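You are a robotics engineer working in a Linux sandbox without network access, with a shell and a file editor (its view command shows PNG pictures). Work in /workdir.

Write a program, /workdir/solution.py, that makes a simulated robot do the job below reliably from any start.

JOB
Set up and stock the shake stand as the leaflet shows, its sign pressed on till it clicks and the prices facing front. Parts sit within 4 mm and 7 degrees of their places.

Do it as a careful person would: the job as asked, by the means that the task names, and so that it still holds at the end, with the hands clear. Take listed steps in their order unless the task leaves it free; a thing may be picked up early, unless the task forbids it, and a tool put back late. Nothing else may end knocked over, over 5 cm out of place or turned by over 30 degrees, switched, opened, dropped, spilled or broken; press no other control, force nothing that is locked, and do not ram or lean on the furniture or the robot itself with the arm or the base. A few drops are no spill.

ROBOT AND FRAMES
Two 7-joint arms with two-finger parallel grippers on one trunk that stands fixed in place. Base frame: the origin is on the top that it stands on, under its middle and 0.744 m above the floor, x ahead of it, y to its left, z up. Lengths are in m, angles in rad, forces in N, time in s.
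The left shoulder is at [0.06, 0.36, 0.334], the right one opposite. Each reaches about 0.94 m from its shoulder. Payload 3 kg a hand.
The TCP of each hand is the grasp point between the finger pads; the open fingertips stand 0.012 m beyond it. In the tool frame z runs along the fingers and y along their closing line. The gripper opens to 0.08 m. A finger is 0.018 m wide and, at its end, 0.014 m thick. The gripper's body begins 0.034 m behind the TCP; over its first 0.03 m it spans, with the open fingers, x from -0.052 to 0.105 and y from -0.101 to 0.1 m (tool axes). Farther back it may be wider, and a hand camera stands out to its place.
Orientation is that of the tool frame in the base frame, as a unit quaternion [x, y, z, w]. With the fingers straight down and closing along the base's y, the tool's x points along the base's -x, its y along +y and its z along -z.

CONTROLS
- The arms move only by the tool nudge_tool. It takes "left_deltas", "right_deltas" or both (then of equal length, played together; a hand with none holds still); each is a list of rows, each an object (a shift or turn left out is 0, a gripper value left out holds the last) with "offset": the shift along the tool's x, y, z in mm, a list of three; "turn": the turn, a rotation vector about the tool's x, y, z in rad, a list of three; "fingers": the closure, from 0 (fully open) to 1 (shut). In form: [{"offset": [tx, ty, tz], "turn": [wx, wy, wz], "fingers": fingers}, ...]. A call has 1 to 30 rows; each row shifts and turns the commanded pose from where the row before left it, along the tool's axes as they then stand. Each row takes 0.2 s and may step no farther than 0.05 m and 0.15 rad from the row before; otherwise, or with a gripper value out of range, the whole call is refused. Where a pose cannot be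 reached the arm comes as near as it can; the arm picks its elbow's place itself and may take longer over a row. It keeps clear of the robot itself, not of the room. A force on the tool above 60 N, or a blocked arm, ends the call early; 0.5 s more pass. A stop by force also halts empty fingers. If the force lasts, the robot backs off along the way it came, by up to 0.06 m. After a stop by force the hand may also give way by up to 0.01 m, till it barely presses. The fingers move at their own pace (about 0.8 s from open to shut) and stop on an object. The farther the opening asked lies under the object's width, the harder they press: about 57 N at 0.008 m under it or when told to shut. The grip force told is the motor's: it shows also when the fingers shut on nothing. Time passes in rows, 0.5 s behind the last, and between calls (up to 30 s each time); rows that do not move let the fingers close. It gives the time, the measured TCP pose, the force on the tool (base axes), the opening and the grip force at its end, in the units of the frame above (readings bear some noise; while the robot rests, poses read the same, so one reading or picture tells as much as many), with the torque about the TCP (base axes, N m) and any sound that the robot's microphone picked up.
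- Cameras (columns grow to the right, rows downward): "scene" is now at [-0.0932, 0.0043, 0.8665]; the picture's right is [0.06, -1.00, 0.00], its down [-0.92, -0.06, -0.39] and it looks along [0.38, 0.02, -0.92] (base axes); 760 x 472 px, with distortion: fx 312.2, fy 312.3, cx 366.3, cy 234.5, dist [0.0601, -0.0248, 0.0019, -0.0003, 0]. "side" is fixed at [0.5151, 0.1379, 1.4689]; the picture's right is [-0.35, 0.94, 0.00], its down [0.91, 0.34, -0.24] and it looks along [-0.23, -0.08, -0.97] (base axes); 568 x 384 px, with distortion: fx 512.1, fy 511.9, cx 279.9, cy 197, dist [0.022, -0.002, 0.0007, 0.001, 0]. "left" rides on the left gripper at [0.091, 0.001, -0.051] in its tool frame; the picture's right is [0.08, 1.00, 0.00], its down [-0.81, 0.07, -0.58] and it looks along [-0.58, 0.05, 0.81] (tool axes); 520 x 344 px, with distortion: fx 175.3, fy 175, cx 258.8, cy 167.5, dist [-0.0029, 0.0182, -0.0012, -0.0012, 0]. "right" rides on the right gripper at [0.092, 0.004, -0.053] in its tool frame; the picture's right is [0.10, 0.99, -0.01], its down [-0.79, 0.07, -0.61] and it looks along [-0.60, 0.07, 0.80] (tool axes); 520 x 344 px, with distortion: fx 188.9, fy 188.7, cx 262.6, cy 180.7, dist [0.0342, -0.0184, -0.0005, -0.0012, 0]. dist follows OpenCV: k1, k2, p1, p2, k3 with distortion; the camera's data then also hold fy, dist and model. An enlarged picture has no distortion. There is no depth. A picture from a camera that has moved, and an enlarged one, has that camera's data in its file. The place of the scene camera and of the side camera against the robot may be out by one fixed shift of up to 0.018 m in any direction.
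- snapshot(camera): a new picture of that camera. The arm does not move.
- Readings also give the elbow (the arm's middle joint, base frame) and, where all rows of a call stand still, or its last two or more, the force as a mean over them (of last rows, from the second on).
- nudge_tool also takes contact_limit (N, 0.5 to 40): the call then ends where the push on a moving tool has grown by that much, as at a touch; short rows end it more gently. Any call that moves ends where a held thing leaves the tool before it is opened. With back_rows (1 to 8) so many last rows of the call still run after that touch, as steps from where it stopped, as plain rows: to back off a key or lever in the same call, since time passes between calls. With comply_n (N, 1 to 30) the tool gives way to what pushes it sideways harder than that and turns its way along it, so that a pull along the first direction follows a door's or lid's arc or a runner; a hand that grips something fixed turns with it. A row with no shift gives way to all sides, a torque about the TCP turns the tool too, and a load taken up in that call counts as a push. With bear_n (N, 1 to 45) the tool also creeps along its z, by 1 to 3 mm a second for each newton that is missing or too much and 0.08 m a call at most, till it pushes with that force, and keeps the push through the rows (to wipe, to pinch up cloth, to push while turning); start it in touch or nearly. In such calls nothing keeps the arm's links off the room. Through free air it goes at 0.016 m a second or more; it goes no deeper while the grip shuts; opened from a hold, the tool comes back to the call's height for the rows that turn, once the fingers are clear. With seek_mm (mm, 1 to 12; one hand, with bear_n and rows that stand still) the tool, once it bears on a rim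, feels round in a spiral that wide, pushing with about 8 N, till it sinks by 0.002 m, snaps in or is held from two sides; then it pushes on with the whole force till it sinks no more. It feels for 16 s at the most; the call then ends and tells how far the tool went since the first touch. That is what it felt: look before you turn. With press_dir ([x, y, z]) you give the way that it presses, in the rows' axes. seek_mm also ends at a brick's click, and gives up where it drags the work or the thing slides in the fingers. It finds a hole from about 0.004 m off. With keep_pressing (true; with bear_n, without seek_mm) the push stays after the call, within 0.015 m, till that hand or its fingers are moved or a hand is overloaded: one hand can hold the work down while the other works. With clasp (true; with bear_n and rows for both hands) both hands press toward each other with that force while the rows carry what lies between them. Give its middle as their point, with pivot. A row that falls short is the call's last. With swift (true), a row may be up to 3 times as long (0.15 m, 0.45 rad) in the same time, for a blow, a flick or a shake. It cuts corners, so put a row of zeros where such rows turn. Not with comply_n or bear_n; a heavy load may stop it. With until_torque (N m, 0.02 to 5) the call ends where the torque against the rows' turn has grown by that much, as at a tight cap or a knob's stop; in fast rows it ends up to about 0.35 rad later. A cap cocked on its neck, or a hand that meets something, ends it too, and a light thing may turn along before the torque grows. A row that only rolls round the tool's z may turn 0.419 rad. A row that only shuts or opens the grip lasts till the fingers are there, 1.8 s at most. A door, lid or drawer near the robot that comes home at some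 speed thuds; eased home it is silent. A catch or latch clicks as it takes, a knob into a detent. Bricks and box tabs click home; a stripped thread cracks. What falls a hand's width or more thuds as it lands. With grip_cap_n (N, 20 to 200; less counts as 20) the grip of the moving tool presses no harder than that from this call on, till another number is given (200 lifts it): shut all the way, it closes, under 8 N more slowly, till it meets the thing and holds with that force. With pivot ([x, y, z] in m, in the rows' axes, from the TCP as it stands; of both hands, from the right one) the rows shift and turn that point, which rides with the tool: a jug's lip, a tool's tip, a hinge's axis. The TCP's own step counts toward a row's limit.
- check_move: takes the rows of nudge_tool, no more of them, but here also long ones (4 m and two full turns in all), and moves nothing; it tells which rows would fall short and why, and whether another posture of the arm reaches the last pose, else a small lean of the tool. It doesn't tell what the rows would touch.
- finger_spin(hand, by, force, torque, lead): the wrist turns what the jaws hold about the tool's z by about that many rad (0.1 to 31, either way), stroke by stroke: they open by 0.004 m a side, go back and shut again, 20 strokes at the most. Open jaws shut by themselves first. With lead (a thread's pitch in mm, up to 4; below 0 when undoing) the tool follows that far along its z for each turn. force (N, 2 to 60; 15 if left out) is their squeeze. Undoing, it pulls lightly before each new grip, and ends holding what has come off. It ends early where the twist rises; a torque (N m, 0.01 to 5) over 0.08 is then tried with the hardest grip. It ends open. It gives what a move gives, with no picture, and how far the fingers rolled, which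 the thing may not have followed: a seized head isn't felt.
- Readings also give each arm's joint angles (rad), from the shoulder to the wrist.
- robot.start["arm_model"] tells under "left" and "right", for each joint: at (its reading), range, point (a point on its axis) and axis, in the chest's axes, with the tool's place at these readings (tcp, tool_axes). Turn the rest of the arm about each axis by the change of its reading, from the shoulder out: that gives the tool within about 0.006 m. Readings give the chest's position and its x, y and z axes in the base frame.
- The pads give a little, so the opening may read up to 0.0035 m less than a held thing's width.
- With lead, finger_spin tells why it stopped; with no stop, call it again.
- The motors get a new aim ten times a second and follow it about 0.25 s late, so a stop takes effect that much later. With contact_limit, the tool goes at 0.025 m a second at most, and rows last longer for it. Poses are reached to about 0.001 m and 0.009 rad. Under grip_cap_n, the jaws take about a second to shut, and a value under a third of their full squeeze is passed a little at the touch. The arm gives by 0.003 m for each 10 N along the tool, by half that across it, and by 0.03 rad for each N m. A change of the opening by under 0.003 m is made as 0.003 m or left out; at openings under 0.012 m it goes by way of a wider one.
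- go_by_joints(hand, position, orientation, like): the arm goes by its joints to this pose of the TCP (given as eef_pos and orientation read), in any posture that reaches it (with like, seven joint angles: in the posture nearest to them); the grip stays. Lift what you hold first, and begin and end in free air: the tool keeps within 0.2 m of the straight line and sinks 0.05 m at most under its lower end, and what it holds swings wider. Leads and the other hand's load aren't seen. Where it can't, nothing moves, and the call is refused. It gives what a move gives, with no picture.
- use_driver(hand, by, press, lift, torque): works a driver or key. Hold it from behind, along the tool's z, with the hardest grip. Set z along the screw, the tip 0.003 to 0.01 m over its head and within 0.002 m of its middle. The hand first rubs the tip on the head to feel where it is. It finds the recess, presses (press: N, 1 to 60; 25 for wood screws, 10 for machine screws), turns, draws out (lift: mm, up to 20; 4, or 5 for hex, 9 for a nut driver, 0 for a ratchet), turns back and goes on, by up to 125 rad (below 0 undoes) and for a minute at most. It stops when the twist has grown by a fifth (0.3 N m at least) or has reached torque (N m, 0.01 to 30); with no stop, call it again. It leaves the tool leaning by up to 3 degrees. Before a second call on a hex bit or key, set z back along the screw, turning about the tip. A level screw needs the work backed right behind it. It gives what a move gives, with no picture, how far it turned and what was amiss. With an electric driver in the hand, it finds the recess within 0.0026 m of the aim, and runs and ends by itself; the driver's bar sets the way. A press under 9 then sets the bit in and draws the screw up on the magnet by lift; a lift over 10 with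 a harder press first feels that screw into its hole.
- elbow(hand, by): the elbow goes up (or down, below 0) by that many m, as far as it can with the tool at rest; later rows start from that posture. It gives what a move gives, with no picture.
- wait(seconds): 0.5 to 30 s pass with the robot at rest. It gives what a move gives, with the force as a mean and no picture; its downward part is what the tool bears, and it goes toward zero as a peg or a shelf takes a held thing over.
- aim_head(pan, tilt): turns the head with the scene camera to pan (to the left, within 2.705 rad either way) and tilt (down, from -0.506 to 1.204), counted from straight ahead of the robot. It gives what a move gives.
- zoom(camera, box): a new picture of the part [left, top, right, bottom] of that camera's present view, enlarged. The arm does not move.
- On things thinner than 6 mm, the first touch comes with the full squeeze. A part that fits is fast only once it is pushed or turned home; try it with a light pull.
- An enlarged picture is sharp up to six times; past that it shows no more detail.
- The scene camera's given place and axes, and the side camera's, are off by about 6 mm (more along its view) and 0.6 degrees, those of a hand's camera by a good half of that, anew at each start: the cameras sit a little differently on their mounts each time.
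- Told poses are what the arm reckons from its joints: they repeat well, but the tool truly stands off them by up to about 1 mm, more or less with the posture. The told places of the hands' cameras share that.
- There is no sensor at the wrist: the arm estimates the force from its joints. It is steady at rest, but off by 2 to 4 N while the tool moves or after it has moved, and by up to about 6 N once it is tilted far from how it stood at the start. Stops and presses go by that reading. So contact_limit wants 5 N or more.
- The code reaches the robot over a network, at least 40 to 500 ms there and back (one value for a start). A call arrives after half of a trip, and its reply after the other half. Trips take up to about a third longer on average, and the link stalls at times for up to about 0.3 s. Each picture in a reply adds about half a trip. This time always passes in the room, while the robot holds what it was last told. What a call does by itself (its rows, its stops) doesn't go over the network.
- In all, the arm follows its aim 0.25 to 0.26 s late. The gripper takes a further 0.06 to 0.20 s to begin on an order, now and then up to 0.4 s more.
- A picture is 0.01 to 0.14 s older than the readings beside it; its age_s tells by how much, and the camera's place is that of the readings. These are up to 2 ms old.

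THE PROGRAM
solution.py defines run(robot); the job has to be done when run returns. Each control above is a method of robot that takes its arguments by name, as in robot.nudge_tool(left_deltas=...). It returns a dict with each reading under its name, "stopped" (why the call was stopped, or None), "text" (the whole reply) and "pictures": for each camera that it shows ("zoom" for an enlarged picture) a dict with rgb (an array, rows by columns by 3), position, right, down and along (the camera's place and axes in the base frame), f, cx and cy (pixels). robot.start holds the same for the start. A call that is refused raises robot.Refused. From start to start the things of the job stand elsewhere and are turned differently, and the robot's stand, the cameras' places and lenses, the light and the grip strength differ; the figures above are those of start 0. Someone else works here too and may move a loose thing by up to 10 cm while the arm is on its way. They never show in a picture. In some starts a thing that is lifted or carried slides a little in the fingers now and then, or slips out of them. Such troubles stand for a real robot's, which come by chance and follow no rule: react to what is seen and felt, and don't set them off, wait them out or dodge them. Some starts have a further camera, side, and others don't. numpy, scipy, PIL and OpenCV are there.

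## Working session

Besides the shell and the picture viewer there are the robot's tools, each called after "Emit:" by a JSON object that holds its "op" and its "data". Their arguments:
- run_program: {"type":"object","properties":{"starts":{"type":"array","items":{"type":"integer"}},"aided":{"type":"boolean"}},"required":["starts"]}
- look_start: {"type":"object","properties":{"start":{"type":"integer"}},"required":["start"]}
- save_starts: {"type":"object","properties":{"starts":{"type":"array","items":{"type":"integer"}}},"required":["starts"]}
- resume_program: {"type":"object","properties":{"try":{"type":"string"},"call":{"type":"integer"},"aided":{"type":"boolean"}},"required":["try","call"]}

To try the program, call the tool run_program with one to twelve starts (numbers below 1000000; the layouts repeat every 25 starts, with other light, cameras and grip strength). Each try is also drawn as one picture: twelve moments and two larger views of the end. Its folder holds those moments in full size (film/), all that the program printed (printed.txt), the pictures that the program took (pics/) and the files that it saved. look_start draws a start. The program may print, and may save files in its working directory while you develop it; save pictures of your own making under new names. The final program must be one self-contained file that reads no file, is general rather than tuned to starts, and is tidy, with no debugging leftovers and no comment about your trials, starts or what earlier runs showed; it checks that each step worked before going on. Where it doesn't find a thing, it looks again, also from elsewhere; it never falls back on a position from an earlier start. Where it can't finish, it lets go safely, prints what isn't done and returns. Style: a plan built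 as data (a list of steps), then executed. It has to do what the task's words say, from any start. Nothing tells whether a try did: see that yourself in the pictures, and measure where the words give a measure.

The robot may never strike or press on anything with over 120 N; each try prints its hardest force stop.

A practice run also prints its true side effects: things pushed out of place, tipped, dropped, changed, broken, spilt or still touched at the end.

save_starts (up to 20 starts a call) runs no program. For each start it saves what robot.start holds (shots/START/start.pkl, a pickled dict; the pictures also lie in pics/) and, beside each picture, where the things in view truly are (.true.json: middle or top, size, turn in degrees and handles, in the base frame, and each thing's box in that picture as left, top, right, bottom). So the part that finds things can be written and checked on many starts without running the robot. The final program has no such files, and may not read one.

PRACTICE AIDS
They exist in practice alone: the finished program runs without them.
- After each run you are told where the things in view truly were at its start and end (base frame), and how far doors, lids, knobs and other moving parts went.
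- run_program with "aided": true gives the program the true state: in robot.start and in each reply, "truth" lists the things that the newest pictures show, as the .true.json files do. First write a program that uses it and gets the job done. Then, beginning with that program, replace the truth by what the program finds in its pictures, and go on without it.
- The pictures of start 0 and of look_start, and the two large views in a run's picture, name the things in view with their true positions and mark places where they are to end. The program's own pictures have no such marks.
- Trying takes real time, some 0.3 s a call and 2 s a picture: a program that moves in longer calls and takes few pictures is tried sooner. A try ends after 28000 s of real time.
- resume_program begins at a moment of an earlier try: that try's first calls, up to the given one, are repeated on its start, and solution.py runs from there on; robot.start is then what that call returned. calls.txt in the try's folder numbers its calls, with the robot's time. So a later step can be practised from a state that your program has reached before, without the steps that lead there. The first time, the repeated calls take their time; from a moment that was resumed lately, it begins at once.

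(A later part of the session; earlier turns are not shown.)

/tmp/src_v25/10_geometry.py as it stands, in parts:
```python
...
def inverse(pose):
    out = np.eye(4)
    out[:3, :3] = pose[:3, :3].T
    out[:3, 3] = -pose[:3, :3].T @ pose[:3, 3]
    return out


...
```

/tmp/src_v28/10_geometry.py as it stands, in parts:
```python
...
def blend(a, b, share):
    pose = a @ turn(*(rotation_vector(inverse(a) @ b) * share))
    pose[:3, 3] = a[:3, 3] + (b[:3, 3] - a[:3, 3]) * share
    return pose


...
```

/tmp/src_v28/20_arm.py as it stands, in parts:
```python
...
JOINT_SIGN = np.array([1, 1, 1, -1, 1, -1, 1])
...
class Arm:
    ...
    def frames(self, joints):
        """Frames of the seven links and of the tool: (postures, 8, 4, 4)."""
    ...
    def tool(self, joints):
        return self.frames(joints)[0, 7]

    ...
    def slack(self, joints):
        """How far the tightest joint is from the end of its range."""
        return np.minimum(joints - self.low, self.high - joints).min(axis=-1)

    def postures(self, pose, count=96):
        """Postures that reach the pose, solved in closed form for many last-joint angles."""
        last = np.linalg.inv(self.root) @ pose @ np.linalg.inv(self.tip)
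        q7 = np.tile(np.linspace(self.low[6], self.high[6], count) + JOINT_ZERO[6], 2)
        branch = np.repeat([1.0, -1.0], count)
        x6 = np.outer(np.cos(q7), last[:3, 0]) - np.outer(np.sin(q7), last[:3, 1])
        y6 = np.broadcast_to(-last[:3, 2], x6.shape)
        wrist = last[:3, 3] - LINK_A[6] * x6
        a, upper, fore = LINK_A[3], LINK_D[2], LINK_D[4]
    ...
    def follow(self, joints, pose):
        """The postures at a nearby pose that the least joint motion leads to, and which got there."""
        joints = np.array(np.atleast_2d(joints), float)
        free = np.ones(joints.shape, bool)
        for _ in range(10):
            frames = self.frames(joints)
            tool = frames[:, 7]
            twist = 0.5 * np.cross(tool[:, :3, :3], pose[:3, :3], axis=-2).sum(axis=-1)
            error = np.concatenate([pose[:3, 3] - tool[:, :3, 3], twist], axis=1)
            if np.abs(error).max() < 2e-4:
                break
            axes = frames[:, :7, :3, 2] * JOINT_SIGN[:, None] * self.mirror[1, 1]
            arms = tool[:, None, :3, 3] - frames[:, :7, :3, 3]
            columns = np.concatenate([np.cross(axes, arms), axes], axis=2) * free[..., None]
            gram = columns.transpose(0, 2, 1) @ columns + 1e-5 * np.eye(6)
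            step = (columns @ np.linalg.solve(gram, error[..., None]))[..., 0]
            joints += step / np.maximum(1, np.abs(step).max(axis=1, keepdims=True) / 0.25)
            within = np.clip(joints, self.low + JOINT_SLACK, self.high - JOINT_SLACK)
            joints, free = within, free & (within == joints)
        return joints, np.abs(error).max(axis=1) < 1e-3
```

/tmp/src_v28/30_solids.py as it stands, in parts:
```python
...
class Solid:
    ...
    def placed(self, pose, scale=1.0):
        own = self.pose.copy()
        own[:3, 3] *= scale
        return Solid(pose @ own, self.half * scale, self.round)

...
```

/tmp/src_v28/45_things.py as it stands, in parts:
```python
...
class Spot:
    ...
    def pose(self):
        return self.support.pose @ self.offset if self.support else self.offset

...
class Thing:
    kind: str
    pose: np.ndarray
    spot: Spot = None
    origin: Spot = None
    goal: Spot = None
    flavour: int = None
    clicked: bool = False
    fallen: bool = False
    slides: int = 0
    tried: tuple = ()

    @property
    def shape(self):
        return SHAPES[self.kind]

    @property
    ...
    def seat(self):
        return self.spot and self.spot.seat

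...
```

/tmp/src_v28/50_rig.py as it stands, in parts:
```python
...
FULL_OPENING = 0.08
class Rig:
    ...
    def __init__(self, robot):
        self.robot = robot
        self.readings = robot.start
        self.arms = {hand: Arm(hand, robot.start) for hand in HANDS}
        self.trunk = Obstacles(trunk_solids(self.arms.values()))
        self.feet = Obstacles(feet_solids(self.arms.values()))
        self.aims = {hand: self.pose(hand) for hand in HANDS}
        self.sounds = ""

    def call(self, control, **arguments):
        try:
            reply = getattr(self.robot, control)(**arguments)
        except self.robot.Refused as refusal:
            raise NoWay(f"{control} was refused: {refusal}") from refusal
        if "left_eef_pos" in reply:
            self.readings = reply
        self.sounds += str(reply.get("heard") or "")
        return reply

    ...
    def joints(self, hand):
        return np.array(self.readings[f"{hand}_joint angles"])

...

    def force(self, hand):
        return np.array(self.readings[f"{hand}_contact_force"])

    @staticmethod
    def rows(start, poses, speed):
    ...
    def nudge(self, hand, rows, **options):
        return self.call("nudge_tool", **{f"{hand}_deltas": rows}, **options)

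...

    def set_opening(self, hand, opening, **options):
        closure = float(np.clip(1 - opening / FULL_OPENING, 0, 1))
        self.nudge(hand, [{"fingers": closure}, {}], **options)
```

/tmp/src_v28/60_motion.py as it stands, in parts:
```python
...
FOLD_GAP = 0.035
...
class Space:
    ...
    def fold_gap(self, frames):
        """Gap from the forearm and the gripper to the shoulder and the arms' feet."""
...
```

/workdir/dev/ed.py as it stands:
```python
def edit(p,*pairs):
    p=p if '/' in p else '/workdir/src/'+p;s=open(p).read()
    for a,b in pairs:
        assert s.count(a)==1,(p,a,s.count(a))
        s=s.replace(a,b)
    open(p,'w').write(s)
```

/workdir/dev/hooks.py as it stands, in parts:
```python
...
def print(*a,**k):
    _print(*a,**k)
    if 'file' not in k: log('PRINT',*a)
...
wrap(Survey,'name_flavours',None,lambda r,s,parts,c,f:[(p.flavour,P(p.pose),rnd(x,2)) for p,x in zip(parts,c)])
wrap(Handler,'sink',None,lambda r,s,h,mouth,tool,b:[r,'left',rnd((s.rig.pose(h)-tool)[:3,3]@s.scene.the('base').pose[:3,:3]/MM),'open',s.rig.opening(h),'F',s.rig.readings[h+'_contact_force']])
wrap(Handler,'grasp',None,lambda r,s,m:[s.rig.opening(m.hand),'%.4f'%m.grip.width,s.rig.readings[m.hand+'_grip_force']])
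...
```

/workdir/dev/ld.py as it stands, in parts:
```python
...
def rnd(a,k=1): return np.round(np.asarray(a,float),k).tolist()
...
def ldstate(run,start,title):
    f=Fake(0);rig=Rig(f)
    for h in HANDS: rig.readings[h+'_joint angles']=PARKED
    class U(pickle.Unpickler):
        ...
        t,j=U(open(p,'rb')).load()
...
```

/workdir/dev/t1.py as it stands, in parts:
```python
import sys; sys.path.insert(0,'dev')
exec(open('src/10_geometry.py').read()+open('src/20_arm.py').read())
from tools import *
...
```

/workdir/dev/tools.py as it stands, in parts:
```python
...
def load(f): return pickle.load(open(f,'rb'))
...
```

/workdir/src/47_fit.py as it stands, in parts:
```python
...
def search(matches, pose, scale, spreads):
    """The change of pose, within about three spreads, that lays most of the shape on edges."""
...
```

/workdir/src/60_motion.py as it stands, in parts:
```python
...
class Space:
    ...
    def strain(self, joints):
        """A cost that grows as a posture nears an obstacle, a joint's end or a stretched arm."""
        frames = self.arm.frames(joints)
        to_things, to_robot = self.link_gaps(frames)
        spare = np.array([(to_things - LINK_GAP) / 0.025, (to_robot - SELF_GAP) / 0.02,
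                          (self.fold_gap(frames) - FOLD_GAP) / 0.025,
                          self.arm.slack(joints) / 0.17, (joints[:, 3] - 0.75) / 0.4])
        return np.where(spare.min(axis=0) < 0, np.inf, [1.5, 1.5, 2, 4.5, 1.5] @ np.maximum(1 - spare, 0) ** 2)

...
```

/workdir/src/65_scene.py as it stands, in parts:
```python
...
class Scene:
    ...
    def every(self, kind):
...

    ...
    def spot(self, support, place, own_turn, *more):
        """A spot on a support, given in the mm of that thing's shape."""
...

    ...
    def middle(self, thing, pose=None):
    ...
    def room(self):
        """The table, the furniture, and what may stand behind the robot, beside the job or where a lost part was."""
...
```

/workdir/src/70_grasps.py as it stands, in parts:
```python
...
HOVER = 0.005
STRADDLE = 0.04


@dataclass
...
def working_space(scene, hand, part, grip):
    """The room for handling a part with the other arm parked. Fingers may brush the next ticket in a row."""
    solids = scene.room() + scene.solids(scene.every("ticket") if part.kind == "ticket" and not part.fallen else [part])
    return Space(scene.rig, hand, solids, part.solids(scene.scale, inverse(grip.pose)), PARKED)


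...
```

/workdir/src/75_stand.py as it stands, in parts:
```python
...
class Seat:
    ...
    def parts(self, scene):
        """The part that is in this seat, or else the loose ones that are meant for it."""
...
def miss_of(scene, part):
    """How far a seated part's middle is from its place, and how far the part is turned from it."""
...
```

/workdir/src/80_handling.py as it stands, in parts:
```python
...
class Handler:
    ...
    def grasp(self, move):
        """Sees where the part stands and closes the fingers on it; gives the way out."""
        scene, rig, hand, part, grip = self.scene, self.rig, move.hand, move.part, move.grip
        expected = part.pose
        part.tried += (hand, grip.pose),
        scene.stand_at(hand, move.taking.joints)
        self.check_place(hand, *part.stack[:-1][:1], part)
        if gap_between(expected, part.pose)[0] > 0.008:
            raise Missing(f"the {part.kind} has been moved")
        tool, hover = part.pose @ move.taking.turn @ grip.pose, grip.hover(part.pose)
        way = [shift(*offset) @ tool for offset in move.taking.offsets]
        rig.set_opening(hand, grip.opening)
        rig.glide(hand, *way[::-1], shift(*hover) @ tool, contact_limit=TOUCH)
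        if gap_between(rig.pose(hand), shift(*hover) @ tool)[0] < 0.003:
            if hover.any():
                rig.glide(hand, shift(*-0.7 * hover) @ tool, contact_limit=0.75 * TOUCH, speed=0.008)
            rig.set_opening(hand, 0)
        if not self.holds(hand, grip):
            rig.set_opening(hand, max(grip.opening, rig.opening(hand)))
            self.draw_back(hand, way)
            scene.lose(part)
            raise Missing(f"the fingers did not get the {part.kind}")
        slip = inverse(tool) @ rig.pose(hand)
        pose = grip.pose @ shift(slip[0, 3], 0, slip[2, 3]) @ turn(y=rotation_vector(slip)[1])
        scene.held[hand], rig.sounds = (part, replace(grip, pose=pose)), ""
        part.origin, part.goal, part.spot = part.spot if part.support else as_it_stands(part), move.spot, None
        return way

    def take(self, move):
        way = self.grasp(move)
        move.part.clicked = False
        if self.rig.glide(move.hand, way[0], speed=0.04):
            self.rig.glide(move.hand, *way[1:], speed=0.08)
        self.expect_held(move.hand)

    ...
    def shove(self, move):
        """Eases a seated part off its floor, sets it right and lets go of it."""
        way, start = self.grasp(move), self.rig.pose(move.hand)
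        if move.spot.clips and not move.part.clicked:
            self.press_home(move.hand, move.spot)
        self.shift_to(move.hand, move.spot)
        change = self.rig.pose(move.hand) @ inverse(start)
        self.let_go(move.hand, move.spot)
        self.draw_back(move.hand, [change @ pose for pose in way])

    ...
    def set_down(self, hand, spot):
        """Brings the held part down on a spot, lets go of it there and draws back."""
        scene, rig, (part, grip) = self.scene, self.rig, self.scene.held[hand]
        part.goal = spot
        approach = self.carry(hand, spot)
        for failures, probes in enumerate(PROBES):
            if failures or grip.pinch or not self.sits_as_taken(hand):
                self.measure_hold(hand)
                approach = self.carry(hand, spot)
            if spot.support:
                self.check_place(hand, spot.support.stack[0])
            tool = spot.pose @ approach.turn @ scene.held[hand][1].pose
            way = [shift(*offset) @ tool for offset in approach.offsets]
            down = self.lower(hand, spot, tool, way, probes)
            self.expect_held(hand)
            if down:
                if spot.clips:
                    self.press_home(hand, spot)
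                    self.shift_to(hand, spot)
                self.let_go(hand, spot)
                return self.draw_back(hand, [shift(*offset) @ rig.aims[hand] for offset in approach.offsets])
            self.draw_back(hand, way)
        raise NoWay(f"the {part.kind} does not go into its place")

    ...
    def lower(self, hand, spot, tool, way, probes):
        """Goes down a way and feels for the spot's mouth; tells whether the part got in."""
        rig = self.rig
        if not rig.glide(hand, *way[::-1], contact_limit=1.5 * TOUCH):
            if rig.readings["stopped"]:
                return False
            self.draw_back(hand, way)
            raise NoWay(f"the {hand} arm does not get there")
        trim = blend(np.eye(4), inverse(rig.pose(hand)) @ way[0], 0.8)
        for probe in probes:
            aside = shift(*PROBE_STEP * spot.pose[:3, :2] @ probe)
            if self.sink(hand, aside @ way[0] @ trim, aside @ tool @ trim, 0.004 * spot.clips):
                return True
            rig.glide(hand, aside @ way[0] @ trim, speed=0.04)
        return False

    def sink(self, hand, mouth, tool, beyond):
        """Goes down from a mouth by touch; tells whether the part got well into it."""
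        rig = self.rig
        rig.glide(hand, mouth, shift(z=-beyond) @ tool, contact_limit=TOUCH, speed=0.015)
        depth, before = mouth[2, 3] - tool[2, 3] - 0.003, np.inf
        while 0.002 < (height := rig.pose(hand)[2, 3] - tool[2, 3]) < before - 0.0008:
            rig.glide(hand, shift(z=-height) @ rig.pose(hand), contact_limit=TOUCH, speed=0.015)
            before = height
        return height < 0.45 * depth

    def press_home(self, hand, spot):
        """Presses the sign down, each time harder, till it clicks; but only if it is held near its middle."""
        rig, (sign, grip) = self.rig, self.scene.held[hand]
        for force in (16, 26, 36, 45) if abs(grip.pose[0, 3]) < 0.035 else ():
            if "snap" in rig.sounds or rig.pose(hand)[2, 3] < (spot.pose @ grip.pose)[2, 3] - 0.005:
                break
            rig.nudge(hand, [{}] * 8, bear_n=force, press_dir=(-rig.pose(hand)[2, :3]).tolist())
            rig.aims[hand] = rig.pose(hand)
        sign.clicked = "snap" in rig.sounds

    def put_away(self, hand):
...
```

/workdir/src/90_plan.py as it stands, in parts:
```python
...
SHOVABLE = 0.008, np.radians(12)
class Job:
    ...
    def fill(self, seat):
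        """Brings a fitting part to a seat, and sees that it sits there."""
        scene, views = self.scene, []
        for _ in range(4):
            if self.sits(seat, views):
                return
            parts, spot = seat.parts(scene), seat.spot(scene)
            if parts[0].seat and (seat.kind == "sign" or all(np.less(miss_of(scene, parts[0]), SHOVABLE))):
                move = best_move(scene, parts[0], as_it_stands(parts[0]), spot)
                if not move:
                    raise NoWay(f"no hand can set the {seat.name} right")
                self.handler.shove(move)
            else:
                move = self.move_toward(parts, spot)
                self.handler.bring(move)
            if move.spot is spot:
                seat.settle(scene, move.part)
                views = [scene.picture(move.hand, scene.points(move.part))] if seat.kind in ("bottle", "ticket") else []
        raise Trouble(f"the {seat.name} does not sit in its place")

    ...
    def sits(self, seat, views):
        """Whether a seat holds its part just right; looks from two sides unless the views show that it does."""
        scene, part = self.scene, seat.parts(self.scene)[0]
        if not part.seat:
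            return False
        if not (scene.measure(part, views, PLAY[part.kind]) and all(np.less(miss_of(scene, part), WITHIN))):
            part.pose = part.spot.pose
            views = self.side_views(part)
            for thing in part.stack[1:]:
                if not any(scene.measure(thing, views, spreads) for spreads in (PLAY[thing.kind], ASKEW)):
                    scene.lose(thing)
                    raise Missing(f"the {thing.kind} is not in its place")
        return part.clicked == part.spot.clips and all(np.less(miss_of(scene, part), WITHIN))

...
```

```bash
cd /workdir; grep -c "snap" runs/03[4-8]*/log.txt | awk -F: '{print $2}' | sort | uniq -c; cat > /tmp/a.py <<'E'
exec(open('/workdir/dev/sim.py').read())
import ast,re
j=ldstate(38,407,'middle ticket');a=j.rig.arms['left']
def rate(q):
    f=a.frames(q);ax=f[:,:7,:3,2];c=np.concatenate([np.cross(ax,f[:,7:,:3,3]-f[:,:7,:3,3]),ax],2)
    G=np.linalg.inv(c.transpose(0,2,1)@c)[:,:3,:3];return np.sqrt(np.linalg.eigvalsh(G)[:,-1]),np.sqrt(G[:,2,2])
print(rate([0.597, -0.578, -2.047, 2.875, 2.018, 0.389, -0.305]),rate([0.297, -0.579, -1.588, 2.913, 2.005, 0.262, -0.091]))
Q=[];names=[]
for d in glob.glob('runs/038_*'):
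    for l in open(d+'/log.txt'):
        m=re.search(r'measure (\w+) \[(\d+)\] ',l)
        if m and m.group(1) in('ticket','bottle','divider','sign','panel'):
            p=pickle.load(open(d+'/p%03d.pkl'%int(m.group(2)),'rb'));Q.append(p['state'][p['view']['camera']+'_joint angles']);names.append(m.group(1))
r,rz=rate(Q);names=np.array(names)
for k in set(names): print(k,(names==k).sum(),rnd(np.percentile(r[names==k],[10,50,75,90,97,100])),rnd(np.percentile(rz[names==k],[10,50,75,90,97,100])))
E
OMP_NUM_THREADS=1 python /tmp/a.py; sed -n 95,130p src/30_solids.py
```

```text
      2 0
     44 1
(array([13.48759421]), array([12.0363367])) (array([14.9937199]), array([12.95874926]))
bottle 249 [4.6, 5.4, 6.1, 7.2, 9.7, 12.1] [2.8, 3.9, 4.6, 5.2, 6.5, 11.3]
panel 55 [4.4, 4.8, 5.8, 7.2, 7.7, 8.2] [3.1, 3.4, 4.1, 5.2, 5.9, 6.3]
ticket 202 [4.6, 5.9, 8.4, 17.3, 22.7, 50.4] [3.0, 5.2, 6.9, 14.7, 21.0, 47.9]
sign 39 [4.7, 5.1, 8.5, 11.6, 13.6, 15.9] [3.6, 4.0, 5.6, 10.3, 13.4, 14.0]
divider 44 [4.7, 6.1, 9.4, 16.6, 21.0, 31.0] [2.5, 5.1, 8.6, 15.2, 20.5, 30.9]
    + ball_grid([-14, 14], np.linspace(-96, 96, 13), [-39], 5)
    + ball_grid([-48], [-12, 0, 12], [-49, -63, -77], 5) + ball_grid([-34], [-9, 9], [-52], 7)
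    + [(92, 0, -66, 22), (66, 0, -78, 10), (45, 0, -86, 12)], float)

FINGER_SWEEP = MM * np.array(ball_grid([0], np.linspace(-45, 45, 7), [0], 12)
                             + ball_grid([0], np.linspace(-55, 55, 7), [-22], 12), float)

HAND_SOLIDS = [box((-20, 20), (-102, 102), (-106, -34)), box((-52, -28), (-16, 16), (-81, -45))]
CAMERA_SOLIDS = [box((74, 110), (-18, 18), (-84, -48)), box((20, 80), (-7, 7), (-98, -66))]


def finger_balls(opening):
    finger = np.array(ball_grid([-7, 0, 7], [2, 12], [10, 3, -4], 2)
                      + ball_grid([-5, 5], [17], [-14], 5) + ball_grid([-4, 4], [19], [-27], 7), float) * MM
    finger[:, 1] += opening / 2
    return np.concatenate([finger, finger * [1, -1, 1, 1]])


def finger_solids(opening):
    gap = opening / 2 / MM
    return [box(xs, (side * (gap + near), side * (gap + far)), zs) for side in (-1, 1)
            for xs, near, far, zs in (((-9, 9), 0, 15, (-6, 12)), ((-10, 10), 8, 21, (-14, -6)),
                                      ((-11, 11), 12, 27, (-34, -14)))]


def feet_solids(arms):
    foot = (drum(75, (0, 45)), drum(60, (0, 260)),
            box((-155, -10), (-95, 95), (0, 45)), box((-140, 0), (-65, 65), (0, 140)))
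    return [solid.placed(shift(*arm.shoulder[:2])) for arm in arms for solid in foot]


def trunk_solids(arms):
    """The head, its pole and the feet of the arms."""
    lean = shift(z=0.1) @ turn(y=-0.23)
    return [drum(60, (0, 60)), box((-130, 62), (-25, 25), (50, 112)), drum(25, (0, 850)).placed(lean),
            drum(170, (740, 1400)).placed(shift(-0.14)), *feet_solids(arms)]
```

```bash
cd /workdir; cat > /tmp/e.py <<'E'
exec(open('/workdir/dev/ed.py').read())
edit('20_arm.py',('''    def postures(self, pose, count=96):''','''    def motions(self, frames):
        """How the tool shifts and turns with each joint: (postures, 7, 6)."""
        axes = frames[:, :7, :3, 2] * JOINT_SIGN[:, None] * self.mirror[1, 1]
        return np.concatenate([np.cross(axes, frames[:, 7:, :3, 3] - frames[:, :7, :3, 3]), axes], axis=2)

    def agility(self, frames):
        """How far a radian of joint motion takes the tool straight down. Where that is little, a touch is hard."""
        motions = self.motions(frames)
        return np.linalg.inv(motions.transpose(0, 2, 1) @ motions + 1e-6 * np.eye(6))[:, 2, 2] ** -0.5

    def postures(self, pose, count=96):'''),
('''            axes = frames[:, :7, :3, 2] * JOINT_SIGN[:, None] * self.mirror[1, 1]
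            arms = tool[:, None, :3, 3] - frames[:, :7, :3, 3]
            columns = np.concatenate([np.cross(axes, arms), axes], axis=2) * free[..., None]
''','''            columns = self.motions(frames) * free[..., None]
'''))
edit('60_motion.py',('''a joint's end or a stretched arm."""''','''a joint's end, a stretched arm or a dead centre."""'''),
('''(self.fold_gap(frames) - FOLD_GAP) / 0.025,
                          self.arm.slack(joints) / 0.17, (joints[:, 3] - 0.75) / 0.4])''','''(self.fold_gap(frames) - FOLD_GAP) / 0.025, self.arm.slack(joints) / 0.17,
                          (joints[:, 3] - 0.75) / 0.4, self.arm.agility(frames) / 0.14])'''),
('[1.5, 1.5, 2, 4.5, 1.5] @','[1.5, 1.5, 2, 4.5, 1.5, 4] @'))
edit('70_grasps.py',('''    solids = scene.room() + scene.solids(scene.every("ticket") if part.kind == "ticket" and not part.fallen else [part])
''','''    row = [ticket for ticket in scene.every("ticket") if part.kind == "ticket" and ticket.seat and ticket is not part]
    solids = scene.room() + scene.solids([part, *row]) + [TICKET_CORE.placed(ticket.pose, scene.scale) for ticket in row]
'''),('STRADDLE = 0.04\n','STRADDLE = 0.04\nTICKET_CORE = box((-7, 7), (-2, 2), (0, 42))\n'))
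edit('50_rig.py',('        self.sounds = ""\n','        self.clicked = False\n'),
('''        self.sounds += str(reply.get("heard") or "")''','''        self.clicked |= "snap" in str(reply.get("heard"))'''),
('''    def force(self, hand):
        return np.array(self.readings[f"{hand}_contact_force"])

''',''),
('''    def set_opening(self, hand, opening, **options):
        closure = float(np.clip(1 - opening / FULL_OPENING, 0, 1))
        self.nudge(hand, [{"fingers": closure}, {}], **options)
''','''    def set_opening(self, hand, opening):
        """Opens or shuts the fingers. A stop halts them, so they are then told again."""
        for _ in range(3):
            if not self.nudge(hand, [{"fingers": float(np.clip(1 - opening / FULL_OPENING, 0, 1))}, {}])["stopped"]:
                return
            self.aims[hand] = self.pose(hand)

    def bear(self, hand, force):
        """Pushes straight down with that force."""
        self.nudge(hand, [{}] * 8, bear_n=force, press_dir=(-self.pose(hand)[2, :3]).tolist())
        self.aims[hand] = self.pose(hand)
'''))
edit('45_things.py',('    clicked: bool = False\n',''))
edit('80_handling.py',('''        scene.held[hand], rig.sounds = (part, replace(grip, pose=pose)), ""
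''','''        scene.held[hand] = part, replace(grip, pose=pose)
'''),
('''        move.part.clicked = False
''','''        self.rig.clicked &= move.part.kind != "sign"
'''),
('''        if move.spot.clips and not move.part.clicked:
            self.press_home(move.hand, move.spot)
''',''),
('''                    self.press_home(hand, spot)
''',''),
('''            if self.sink(hand, aside @ way[0] @ trim, aside @ tool @ trim, 0.004 * spot.clips):
                return True
''','''            left = self.sink(hand, aside @ way[0] @ trim, aside @ tool @ trim, 0.004 * spot.clips)
            if (left < 0.0022 and self.press_home(hand, spot)) if spot.clips else left < 0.45 * depth:
                return True
'''),
('''        trim = blend(np.eye(4), inverse(rig.pose(hand)) @ way[0], 0.8)
''','''        trim, depth = blend(np.eye(4), inverse(rig.pose(hand)) @ way[0], 0.8), (way[0] - tool)[2, 3] - 0.003
'''),
('''by touch; tells whether the part got well into it."""''','''by touch; gives how far the part stays above its place."""'''),
('''        depth, before = mouth[2, 3] - tool[2, 3] - 0.003, np.inf
''','''        before = np.inf
'''),
('''        return height < 0.45 * depth
''','''        return height
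'''),
('''        """Presses the sign down, each time harder, till it clicks; but only if it is held near its middle."""
        rig, (sign, grip) = self.rig, self.scene.held[hand]
        for force in (16, 26, 36, 45) if abs(grip.pose[0, 3]) < 0.035 else ():
            if "snap" in rig.sounds or rig.pose(hand)[2, 3] < (spot.pose @ grip.pose)[2, 3] - 0.005:
                break
            rig.nudge(hand, [{}] * 8, bear_n=force, press_dir=(-rig.pose(hand)[2, :3]).tolist())
            rig.aims[hand] = rig.pose(hand)
        sign.clicked = "snap" in rig.sounds
''','''        """Presses the sign down, each time harder, till it clicks; tells whether it may be let go.

        If it is held far from its middle, it is left standing on the panel, to be taken anew.
        """
        rig, (_, grip) = self.rig, self.scene.held[hand]
        if rig.clicked or abs(grip.pose[0, 3]) > 0.035:
            return True
        for force in (16, 26, 36, 45):
            rig.bear(hand, force)
            if rig.clicked or rig.pose(hand)[2, 3] < (spot.pose @ grip.pose)[2, 3] - 0.005:
                break
        rig.bear(hand, 3)
        return rig.clicked
'''))
edit('90_plan.py',('''            if parts[0].seat and (seat.kind == "sign" or all(np.less(miss_of(scene, parts[0]), SHOVABLE))):
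''','''            if parts[0].seat and (self.rig.clicked if spot.clips else all(np.less(miss_of(scene, parts[0]), SHOVABLE))):
'''),
('''        return part.clicked == part.spot.clips and all(''','''        return (self.rig.clicked or not part.spot.clips) and all('''))
import re
s=open('/workdir/dev/hooks.py').read()
s=s.replace("lambda r,s,h,mouth,tool,b:[r,'left'","lambda r,s,h,mouth,tool,b:[r<0.003,'left'")
open('/workdir/dev/hooks.py','w').write(s)
E
python /tmp/e.py; grep -n "sounds\|\.force(\|\.clicked" src/*.py dev/hooks.py dev/x3.py | cut -c1-150;  awk '/===== put in the front left/,/===== put in the front middle/' runs/038_start59/log.txt | cut -c1-170; awk '/===== check/,0' runs/038_start59/log.txt | grep "measure\|sits\|SHOVE" | cut -c1-170
```

```text
src/50_rig.py:20:        self.clicked = False
src/50_rig.py:29:        self.clicked |= "snap" in str(reply.get("heard"))
src/80_handling.py:60:        self.rig.clicked &= move.part.kind != "sign"
src/80_handling.py:262:        if rig.clicked or abs(grip.pose[0, 3]) > 0.035:
src/80_handling.py:266:            if rig.clicked or rig.pose(hand)[2, 3] < (spot.pose @ grip.pose)[2, 3] - 0.005:
src/80_handling.py:269:        return rig.clicked
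src/90_plan.py:79:            if parts[0].seat and (self.rig.clicked if spot.clips else all(np.less(miss_of(scene, parts[0]), SHOVABLE))):
src/90_plan.py:111:        return (self.rig.clicked or not part.spot.clips) and all(np.less(miss_of(scene, part), WITHIN))
[306|716|1073] carry_out ===== put in the front left bottle
[306|716|1073] sits -> False -
[306|716|1078] next_move -> left bottle 0 cost 0.31 grip 0.00 direct
[306|716|1078] bring
[311|728|1085]   measure bottle [70] True 0.96/0.94 moved [-0.5, -1.9, 0.1] [0.0, 0.0, 0.0] TRUE [-0.5, -0.1, -0.1] yaw 3.0 tilt 0
[314|736|1089] grasp -> 0.0317 0.0329 67.1
[321|747|1102]   measure bottle [71] True 0.95/0.90 moved [2.1, -0.5, -0.7] [-0.0, -0.1, -0.0] TRUE [-2.8, 0.5, 1.0] yaw 2.5 tilt 0
[322|747|1103]   measure base [72] True 0.88/0.88 moved [-0.0, -0.4, 0.0] [0.0, 0.0, -0.1] TRUE [-0.7, 0.4, -0.2] yaw -0.3 tilt 0
[324|756|1110] sink -> True left [-0.2, 0.4, 0.2] open 0.0317 F [-1.4, -0.2, -3.2]
[327|761|1115]   measure bottle [73] True 1.00/1.00 moved [0.6, -2.4, 0.3] [0.0, 0.0, 0.0] TRUE [-0.1, 0.5, -0.2] yaw 32.7 tilt 0
[327|761|1115] sits -> True [2.5, 0.0]
[327|761|1115] carry_out ===== put in the front middle bottle
[463|1072|1443]   measure ticket [102] True 1.00/1.00 moved [-0.9, 0.1, -0.1] [0.0, -0.0, -0.0] TRUE [0.6, -0.6, 0.0] yaw -0.5 tilt 0
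[464|1072|1444]   measure ticket [103] True 0.91/0.84 moved [-1.1, 0.3, -0.1] [0.0, -0.0, -1.2] TRUE [0.5, -0.9, 0.0] yaw 0.9 tilt 0
[465|1072|1445]   measure ticket [104] True 1.00/1.00 moved [-1.2, 0.0, -0.0] [0.0, -0.0, -0.2] TRUE [0.3, -0.4, -0.0] yaw -0.3 tilt 0
[473|1085|1458]   measure base [106, 108] True 0.78/0.74 moved [-0.4, -0.0, 0.0] [0.0, 0.0, -0.2] TRUE [-0.2, 0.4, -0.2] yaw -0.1 tilt 0
[473|1085|1458]   measure panel [105, 107] True 0.87/0.85 moved [0.1, 0.6, 0.1] [0.0, 0.0, -0.1] TRUE [0.1, -0.3, -0.2] yaw -0.0 tilt 0
[473|1085|1458]   measure sign [105, 107] True 0.86/0.84 moved [0.0, 0.1, -0.0] [0.1, 0.0, -0.0] TRUE [-0.0, -0.5, -0.1] yaw 0.0 tilt 0
[473|1085|1458] sits -> True [1.3, 0.3]
[473|1085|1458]   measure bottle [105, 107] True 0.95/0.94 moved [0.1, 0.7, 0.1] [0.0, 0.0, 0.0] TRUE [-0.7, 0.3, -0.0] yaw -2.1 tilt 0
[473|1085|1458] sits -> True [1.6, 0.0]
[473|1085|1458]   measure bottle [105, 107] True 0.97/0.96 moved [-0.3, 0.2, 0.1] [0.0, 0.0, 0.0] TRUE [-0.4, -0.4, -0.2] yaw -38.1 tilt 0
[473|1085|1458] sits -> True [1.9, 0.0]
[473|1085|1459]   measure bottle [105, 107] True 0.93/0.91 moved [-0.6, 0.3, 0.1] [0.0, 0.0, 0.0] TRUE [0.3, -0.2, -0.1] yaw -28.1 tilt 0
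[473|1085|1459] sits -> True [1.7, 0.0]
[473|1085|1459]   measure bottle [105, 107] True 0.91/0.90 moved [0.2, 0.3, -0.0] [0.0, 0.0, 0.0] TRUE [-0.6, -0.5, -0.2] yaw 31.9 tilt 0
[473|1085|1459] sits -> True [2.2, 0.0]
[473|1085|1459]   measure bottle [105, 107] True 0.99/0.99 moved [0.0, 0.1, 0.1] [0.0, 0.0, 0.0] TRUE [-0.6, 0.2, -0.3] yaw -20.1 tilt 0
[473|1085|1459] sits -> True [1.7, 0.0]
[473|1085|1459]   measure bottle [105, 107] True 0.96/0.95 moved [-0.1, -0.4, 0.0] [0.0, 0.0, 0.0] TRUE [0.2, 0.2, -0.2] yaw -21.1 tilt 0
[473|1085|1459] sits -> True [2.0, 0.0]
[473|1085|1459]   measure ticket [105, 107] True 0.88/0.77 moved [0.7, 0.1, -0.2] [0.0, 0.0, 0.1] TRUE [0.3, -0.5, 0.2] yaw -0.1 tilt 0
[473|1085|1459] sits -> True [0.9, 0.0]
[473|1085|1459]   measure ticket [105, 107] True 0.74/0.55 moved [0.7, 2.7, 0.1] [-0.1, -0.0, 1.0] TRUE [0.4, -3.9, -0.1] yaw 0.1 tilt 0
[481|1098|1469]   measure base [110, 112] True 0.85/0.82 moved [0.2, 0.5, 0.0] [0.0, 0.0, -0.1] TRUE [-0.4, -0.1, -0.2] yaw -0.0 tilt 0
[481|1098|1469]   measure ticket [109, 111] True 0.97/0.95 moved [-0.4, -0.6, -0.4] [-0.1, -0.0, -0.1] TRUE [-0.2, -0.6, 0.2] yaw 0.1 tilt 0
[481|1098|1469] sits -> True [0.8, 0.2]
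[481|1098|1469]   measure ticket [105, 107] True 0.95/0.93 moved [0.9, -0.1, -0.2] [0.1, 0.0, 0.3] TRUE [0.3, -0.6, 0.2] yaw -0.5 tilt 0
[481|1098|1469] sits -> True [0.9, 0.5]
```

```bash
cd /workdir && ls && wc -l src/*.py && cat mk && ls runs | tail -20 && cat src/90_plan.py
```

```text
dev
log.txt
mk
mont.py
pics
runs
shots
show.py
solution.py
src
start0
swings.txt
v
    86 src/10_geometry.py
   136 src/20_arm.py
   130 src/30_solids.py
   125 src/40_views.py
   175 src/45_things.py
   146 src/47_fit.py
   106 src/48_find.py
   121 src/49_strays.py
   107 src/50_rig.py
   205 src/60_motion.py
   218 src/65_scene.py
   263 src/67_survey.py
   142 src/68_search.py
   282 src/70_grasps.py
    63 src/75_stand.py
   123 src/77_room.py
    50 src/78_righting.py
   285 src/80_handling.py
   232 src/90_plan.py
  2995 total
#!/bin/sh
cd /workdir && cat src/*.py dev/hooks.py "$@" > solution.py && python -m py_compile solution.py && rm -rf __pycache__
037_start308
037_start311
037_start316
037_start319
037_start320
038_start19
038_start21
038_start308
038_start33
038_start403
038_start407
038_start412
038_start416
038_start418
038_start42
038_start54
038_start59
039_start407
040_start418
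041_start418


# ---------------------------------------------------------------------------
# The job
# ---------------------------------------------------------------------------

TRIES, LIKE_TRIES = 10, 4
RACK_STEP = 0.033
WITHIN = 0.003, np.radians(5)
SHOVABLE = 0.008, np.radians(12)


class Job:
    """The actions that the plan's steps name."""

    def __init__(self, robot):
        self.rig = Rig(robot)
        self.scene = Scene(self.rig)
        self.survey = Survey(self.scene)
        self.search = Search(self.survey)
        self.handler = Handler(self.scene)

    def draw_in_hands(self):
        for hand in HANDS:
            self.rig.glide(hand, shift(-0.14, 0, 0.08) @ self.rig.pose(hand), speed=0.2)

    def find_leaflet(self):
        self.survey.seek("the leaflet", self.survey.find_leaflet)

    def find_base(self):
        self.survey.find_base()
        self.survey.calibrate()

    def read_leaflet(self):
        self.survey.read_leaflet()

    def find_parts(self):
        self.survey.find_rack()
        self.survey.seek("the bottles", self.survey.find_bottles)

    def read_tickets(self):
        self.survey.read_tickets()

    def make_room(self):
        """If the hands cannot get at the empty seats, drags the base to where they can; bottles in its way go first."""
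        scene = self.scene
        route = route_to_better_place(scene, [seat for seat in stand_seats() if not seat.parts(scene)[0].seat])
        room = swept_room(scene, route)
        while move := next_clearing(scene, room):
            self.handler.bring(move)
        for offset in scene.the("base").pose[:3, 3] + route[1:]:
            self.drag(scene.the("base"), offset - scene.the("base").pose[:3, 3])

    def free_tickets(self):
        """If the tickets stand too close to the robot to be taken, drags the rack a little away by the sign."""
        scene, emptied = self.scene, self.scene.imagined("sign", "divider")
        if not all(within_reach(emptied, ticket, ticket.spot, 4.5) for ticket in emptied.every("ticket")):
            across = scene.the("rack").pose[:3, 1]
            step = RACK_STEP * np.sign(across[0]) * across
            if Slideway(scene, scene.the("rack")).is_free(0 * step, step):
                self.drag(scene.the("sign"), step)

    def drag(self, part, step):
        lowest = part.stack[0]
        goal = shift(*step) @ lowest.pose
        self.handler.drag(best_drag(self.scene, part, step))
        if not self.survey.locate(lowest, lowest.pose):
            raise Missing(f"the {lowest.kind} is not where it was dragged to")
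        if gap_between(lowest.pose, goal)[0] > 0.015:
            raise Trouble(f"the {lowest.kind} did not come along")

    def fill(self, seat):
        """Brings a fitting part to a seat, and sees that it sits there."""
        scene, views = self.scene, []
        for _ in range(4):
            if self.sits(seat, views):
                return
            parts, spot = seat.parts(scene), seat.spot(scene)
            if parts[0].seat and (self.rig.clicked if spot.clips else all(np.less(miss_of(scene, parts[0]), SHOVABLE))):
                move = best_move(scene, parts[0], as_it_stands(parts[0]), spot)
                if not move:
                    raise NoWay(f"no hand can set the {seat.name} right")
                self.handler.shove(move)
            else:
                move = self.move_toward(parts, spot)
                self.handler.bring(move)
            if move.spot is spot:
                seat.settle(scene, move.part)
                views = [scene.picture(move.hand, scene.points(move.part))] if seat.kind in ("bottle", "ticket") else []
        raise Trouble(f"the {seat.name} does not sit in its place")

    def move_toward(self, parts, spot):
        """The next move of one of the parts toward a spot. If there is none, room is made for it."""
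        with suppress(NoWay):
            return next_move(self.scene, parts, spot)
        self.make_room()
        return next_move(self.scene, parts, spot)

    def sits(self, seat, views):
        """Whether a seat holds its part just right; looks from two sides unless the views show that it does."""
        scene, part = self.scene, seat.parts(self.scene)[0]
        if not part.seat:
            return False
        if not (scene.measure(part, views, PLAY[part.kind]) and all(np.less(miss_of(scene, part), WITHIN))):
            part.pose = part.spot.pose
            views = self.side_views(part)
            for thing in part.stack[1:]:
                if not any(scene.measure(thing, views, spreads) for spreads in (PLAY[thing.kind], ASKEW)):
                    scene.lose(thing)
                    raise Missing(f"the {thing.kind} is not in its place")
        return (self.rig.clicked or not part.spot.clips) and all(np.less(miss_of(scene, part), WITHIN))

    def side_views(self, *parts):
        """Views of parts in the stand from its left and from its right, from where the base is measured too."""
        scene, base, views, base_views = self.scene, self.scene.the("base"), [], []
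        for azimuths in ((-65, -35, 35, 65), (-115, -145, 145, 115)):
            ways = directions(azimuths, (45, 65), base.pose)
            views.append(scene.look_at(scene.points(*parts), ways, 0.27, scene.solids(parts)))
            base_views.append(scene.picture(views[-1].camera, scene.points(base)))
        if not scene.measure(base, base_views, PLAY["base"], 0.5):
            raise Missing("the base is no longer where it was")
        return views

    def check(self, *seats):
        """Looks the finished stand over, and sets right what has shifted."""
        self.survey.read_tickets()
        views = self.side_views(*[seat.parts(self.scene)[0] for seat in seats])
        self.scene.measure(self.scene.the("panel"), views, PLAY["panel"])
        for seat in seats:
            if not self.sits(seat, views):
                self.fill(seat)

    def clear_hands(self):
        for hand in HANDS:
            self.scene.travel(hand, PARKED)

    def recover(self):
        """Gets back to a known table, empty hands and parts that stand upright."""
        self.handler.note_losses()
        self.search.look_again()
        for hand in list(self.scene.held):
            self.handler.put_away(hand)
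        self.search.find_lost()
        for part in self.scene.things:
            if part.fallen:
                self.stand_up(part)

    def stand_up(self, part):
        """Stands a fallen part upright again, in as many moves as that takes."""
        for _ in range(10):
            if part.kind == "ticket" and not part.askew:
                self.search.orient(part)
            if not part.askew:
                part.fallen = False
                return
            self.pick_up(part)
            self.search.find_lost()
        raise Trouble(f"the {part.kind} that fell does not stay upright")

    def pick_up(self, part):
        """Takes a fallen part one stage on. If it is hard to get at, slides it into the open or moves bottles away."""
        scene, stages = self.scene, righting_spots(self.scene, part)
        for most, slides in ((7, 3), (20, 5)):
            if move := righting_move(scene, part, part.spot, stages, most):
                return self.handler.bring(move)
            if part.kind != "bottle" and abs(part.pose[2, 1]) > 0.8 and part.slides < slides:
                if move := sliding_move(scene, part):
                    return self.handler.slide(move)
            with suppress(NoWay):
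                move = next_clearing(scene, [solid.grown(0.08) for solid in part.solids(scene.scale)])
            if move:
                return self.handler.bring(move)
        raise NoWay(f"no hand can pick up the {part.kind} that fell")

    def give_up(self):
        """Sets down what is still held, and takes the hands clear."""
        self.handler.note_losses()
        for release in (self.handler.put_away, self.handler.set_down_below):
            for hand in list(self.scene.held):
                with suppress(Trouble):
                    release(hand)
        with suppress(Trouble):
            self.clear_hands()


@dataclass
class Step:
    title: str
    action: object
    arguments: tuple = ()


def make_plan():
    panel, sign, *others = seats = stand_seats()
    return [Step("draw the hands in", Job.draw_in_hands),
            Step("find the leaflet", Job.find_leaflet),
            Step("find the base", Job.find_base),
            Step("read the leaflet", Job.read_leaflet),
            Step("find the parts and the bottles", Job.find_parts),
            Step("read the price tickets", Job.read_tickets),
            Step("see that the hands can get at the base", Job.make_room),
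            Step("stand the back panel in the base", Job.fill, (panel,)),
            Step("see that the hands can get at the tickets", Job.free_tickets),
            Step("press the sign on till it clicks", Job.fill, (sign,)),
            *[Step(f"put in the {seat.name}", Job.fill, (seat,)) for seat in others],
            Step("check the stand", Job.check, [seat for seat in seats if seat.kind not in ("panel", "divider")]),
            Step("take the hands clear", Job.clear_hands)]


def carry_out(job, step):
    """Does a step, and tries it again after any trouble that does not keep coming back; tells whether it is done."""
    troubles = []
    while len(troubles) < TRIES and all(troubles.count(trouble) < LIKE_TRIES for trouble in troubles):
        try:
            if troubles:
                job.recover()
            step.action(job, *step.arguments)
            return True
        except Trouble as trouble:
            print(f"{step.title}: {trouble}")
            troubles.append(str(trouble))
    return False


def run(robot):
    job, plan = Job(robot), make_plan()
    for number, step in enumerate(plan):
        if not carry_out(job, step):
            job.give_up()
            print(f"Not done: {'; '.join(later.title for later in plan[number:])}.")
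            return
    print("The stand is set up and stocked.")
```

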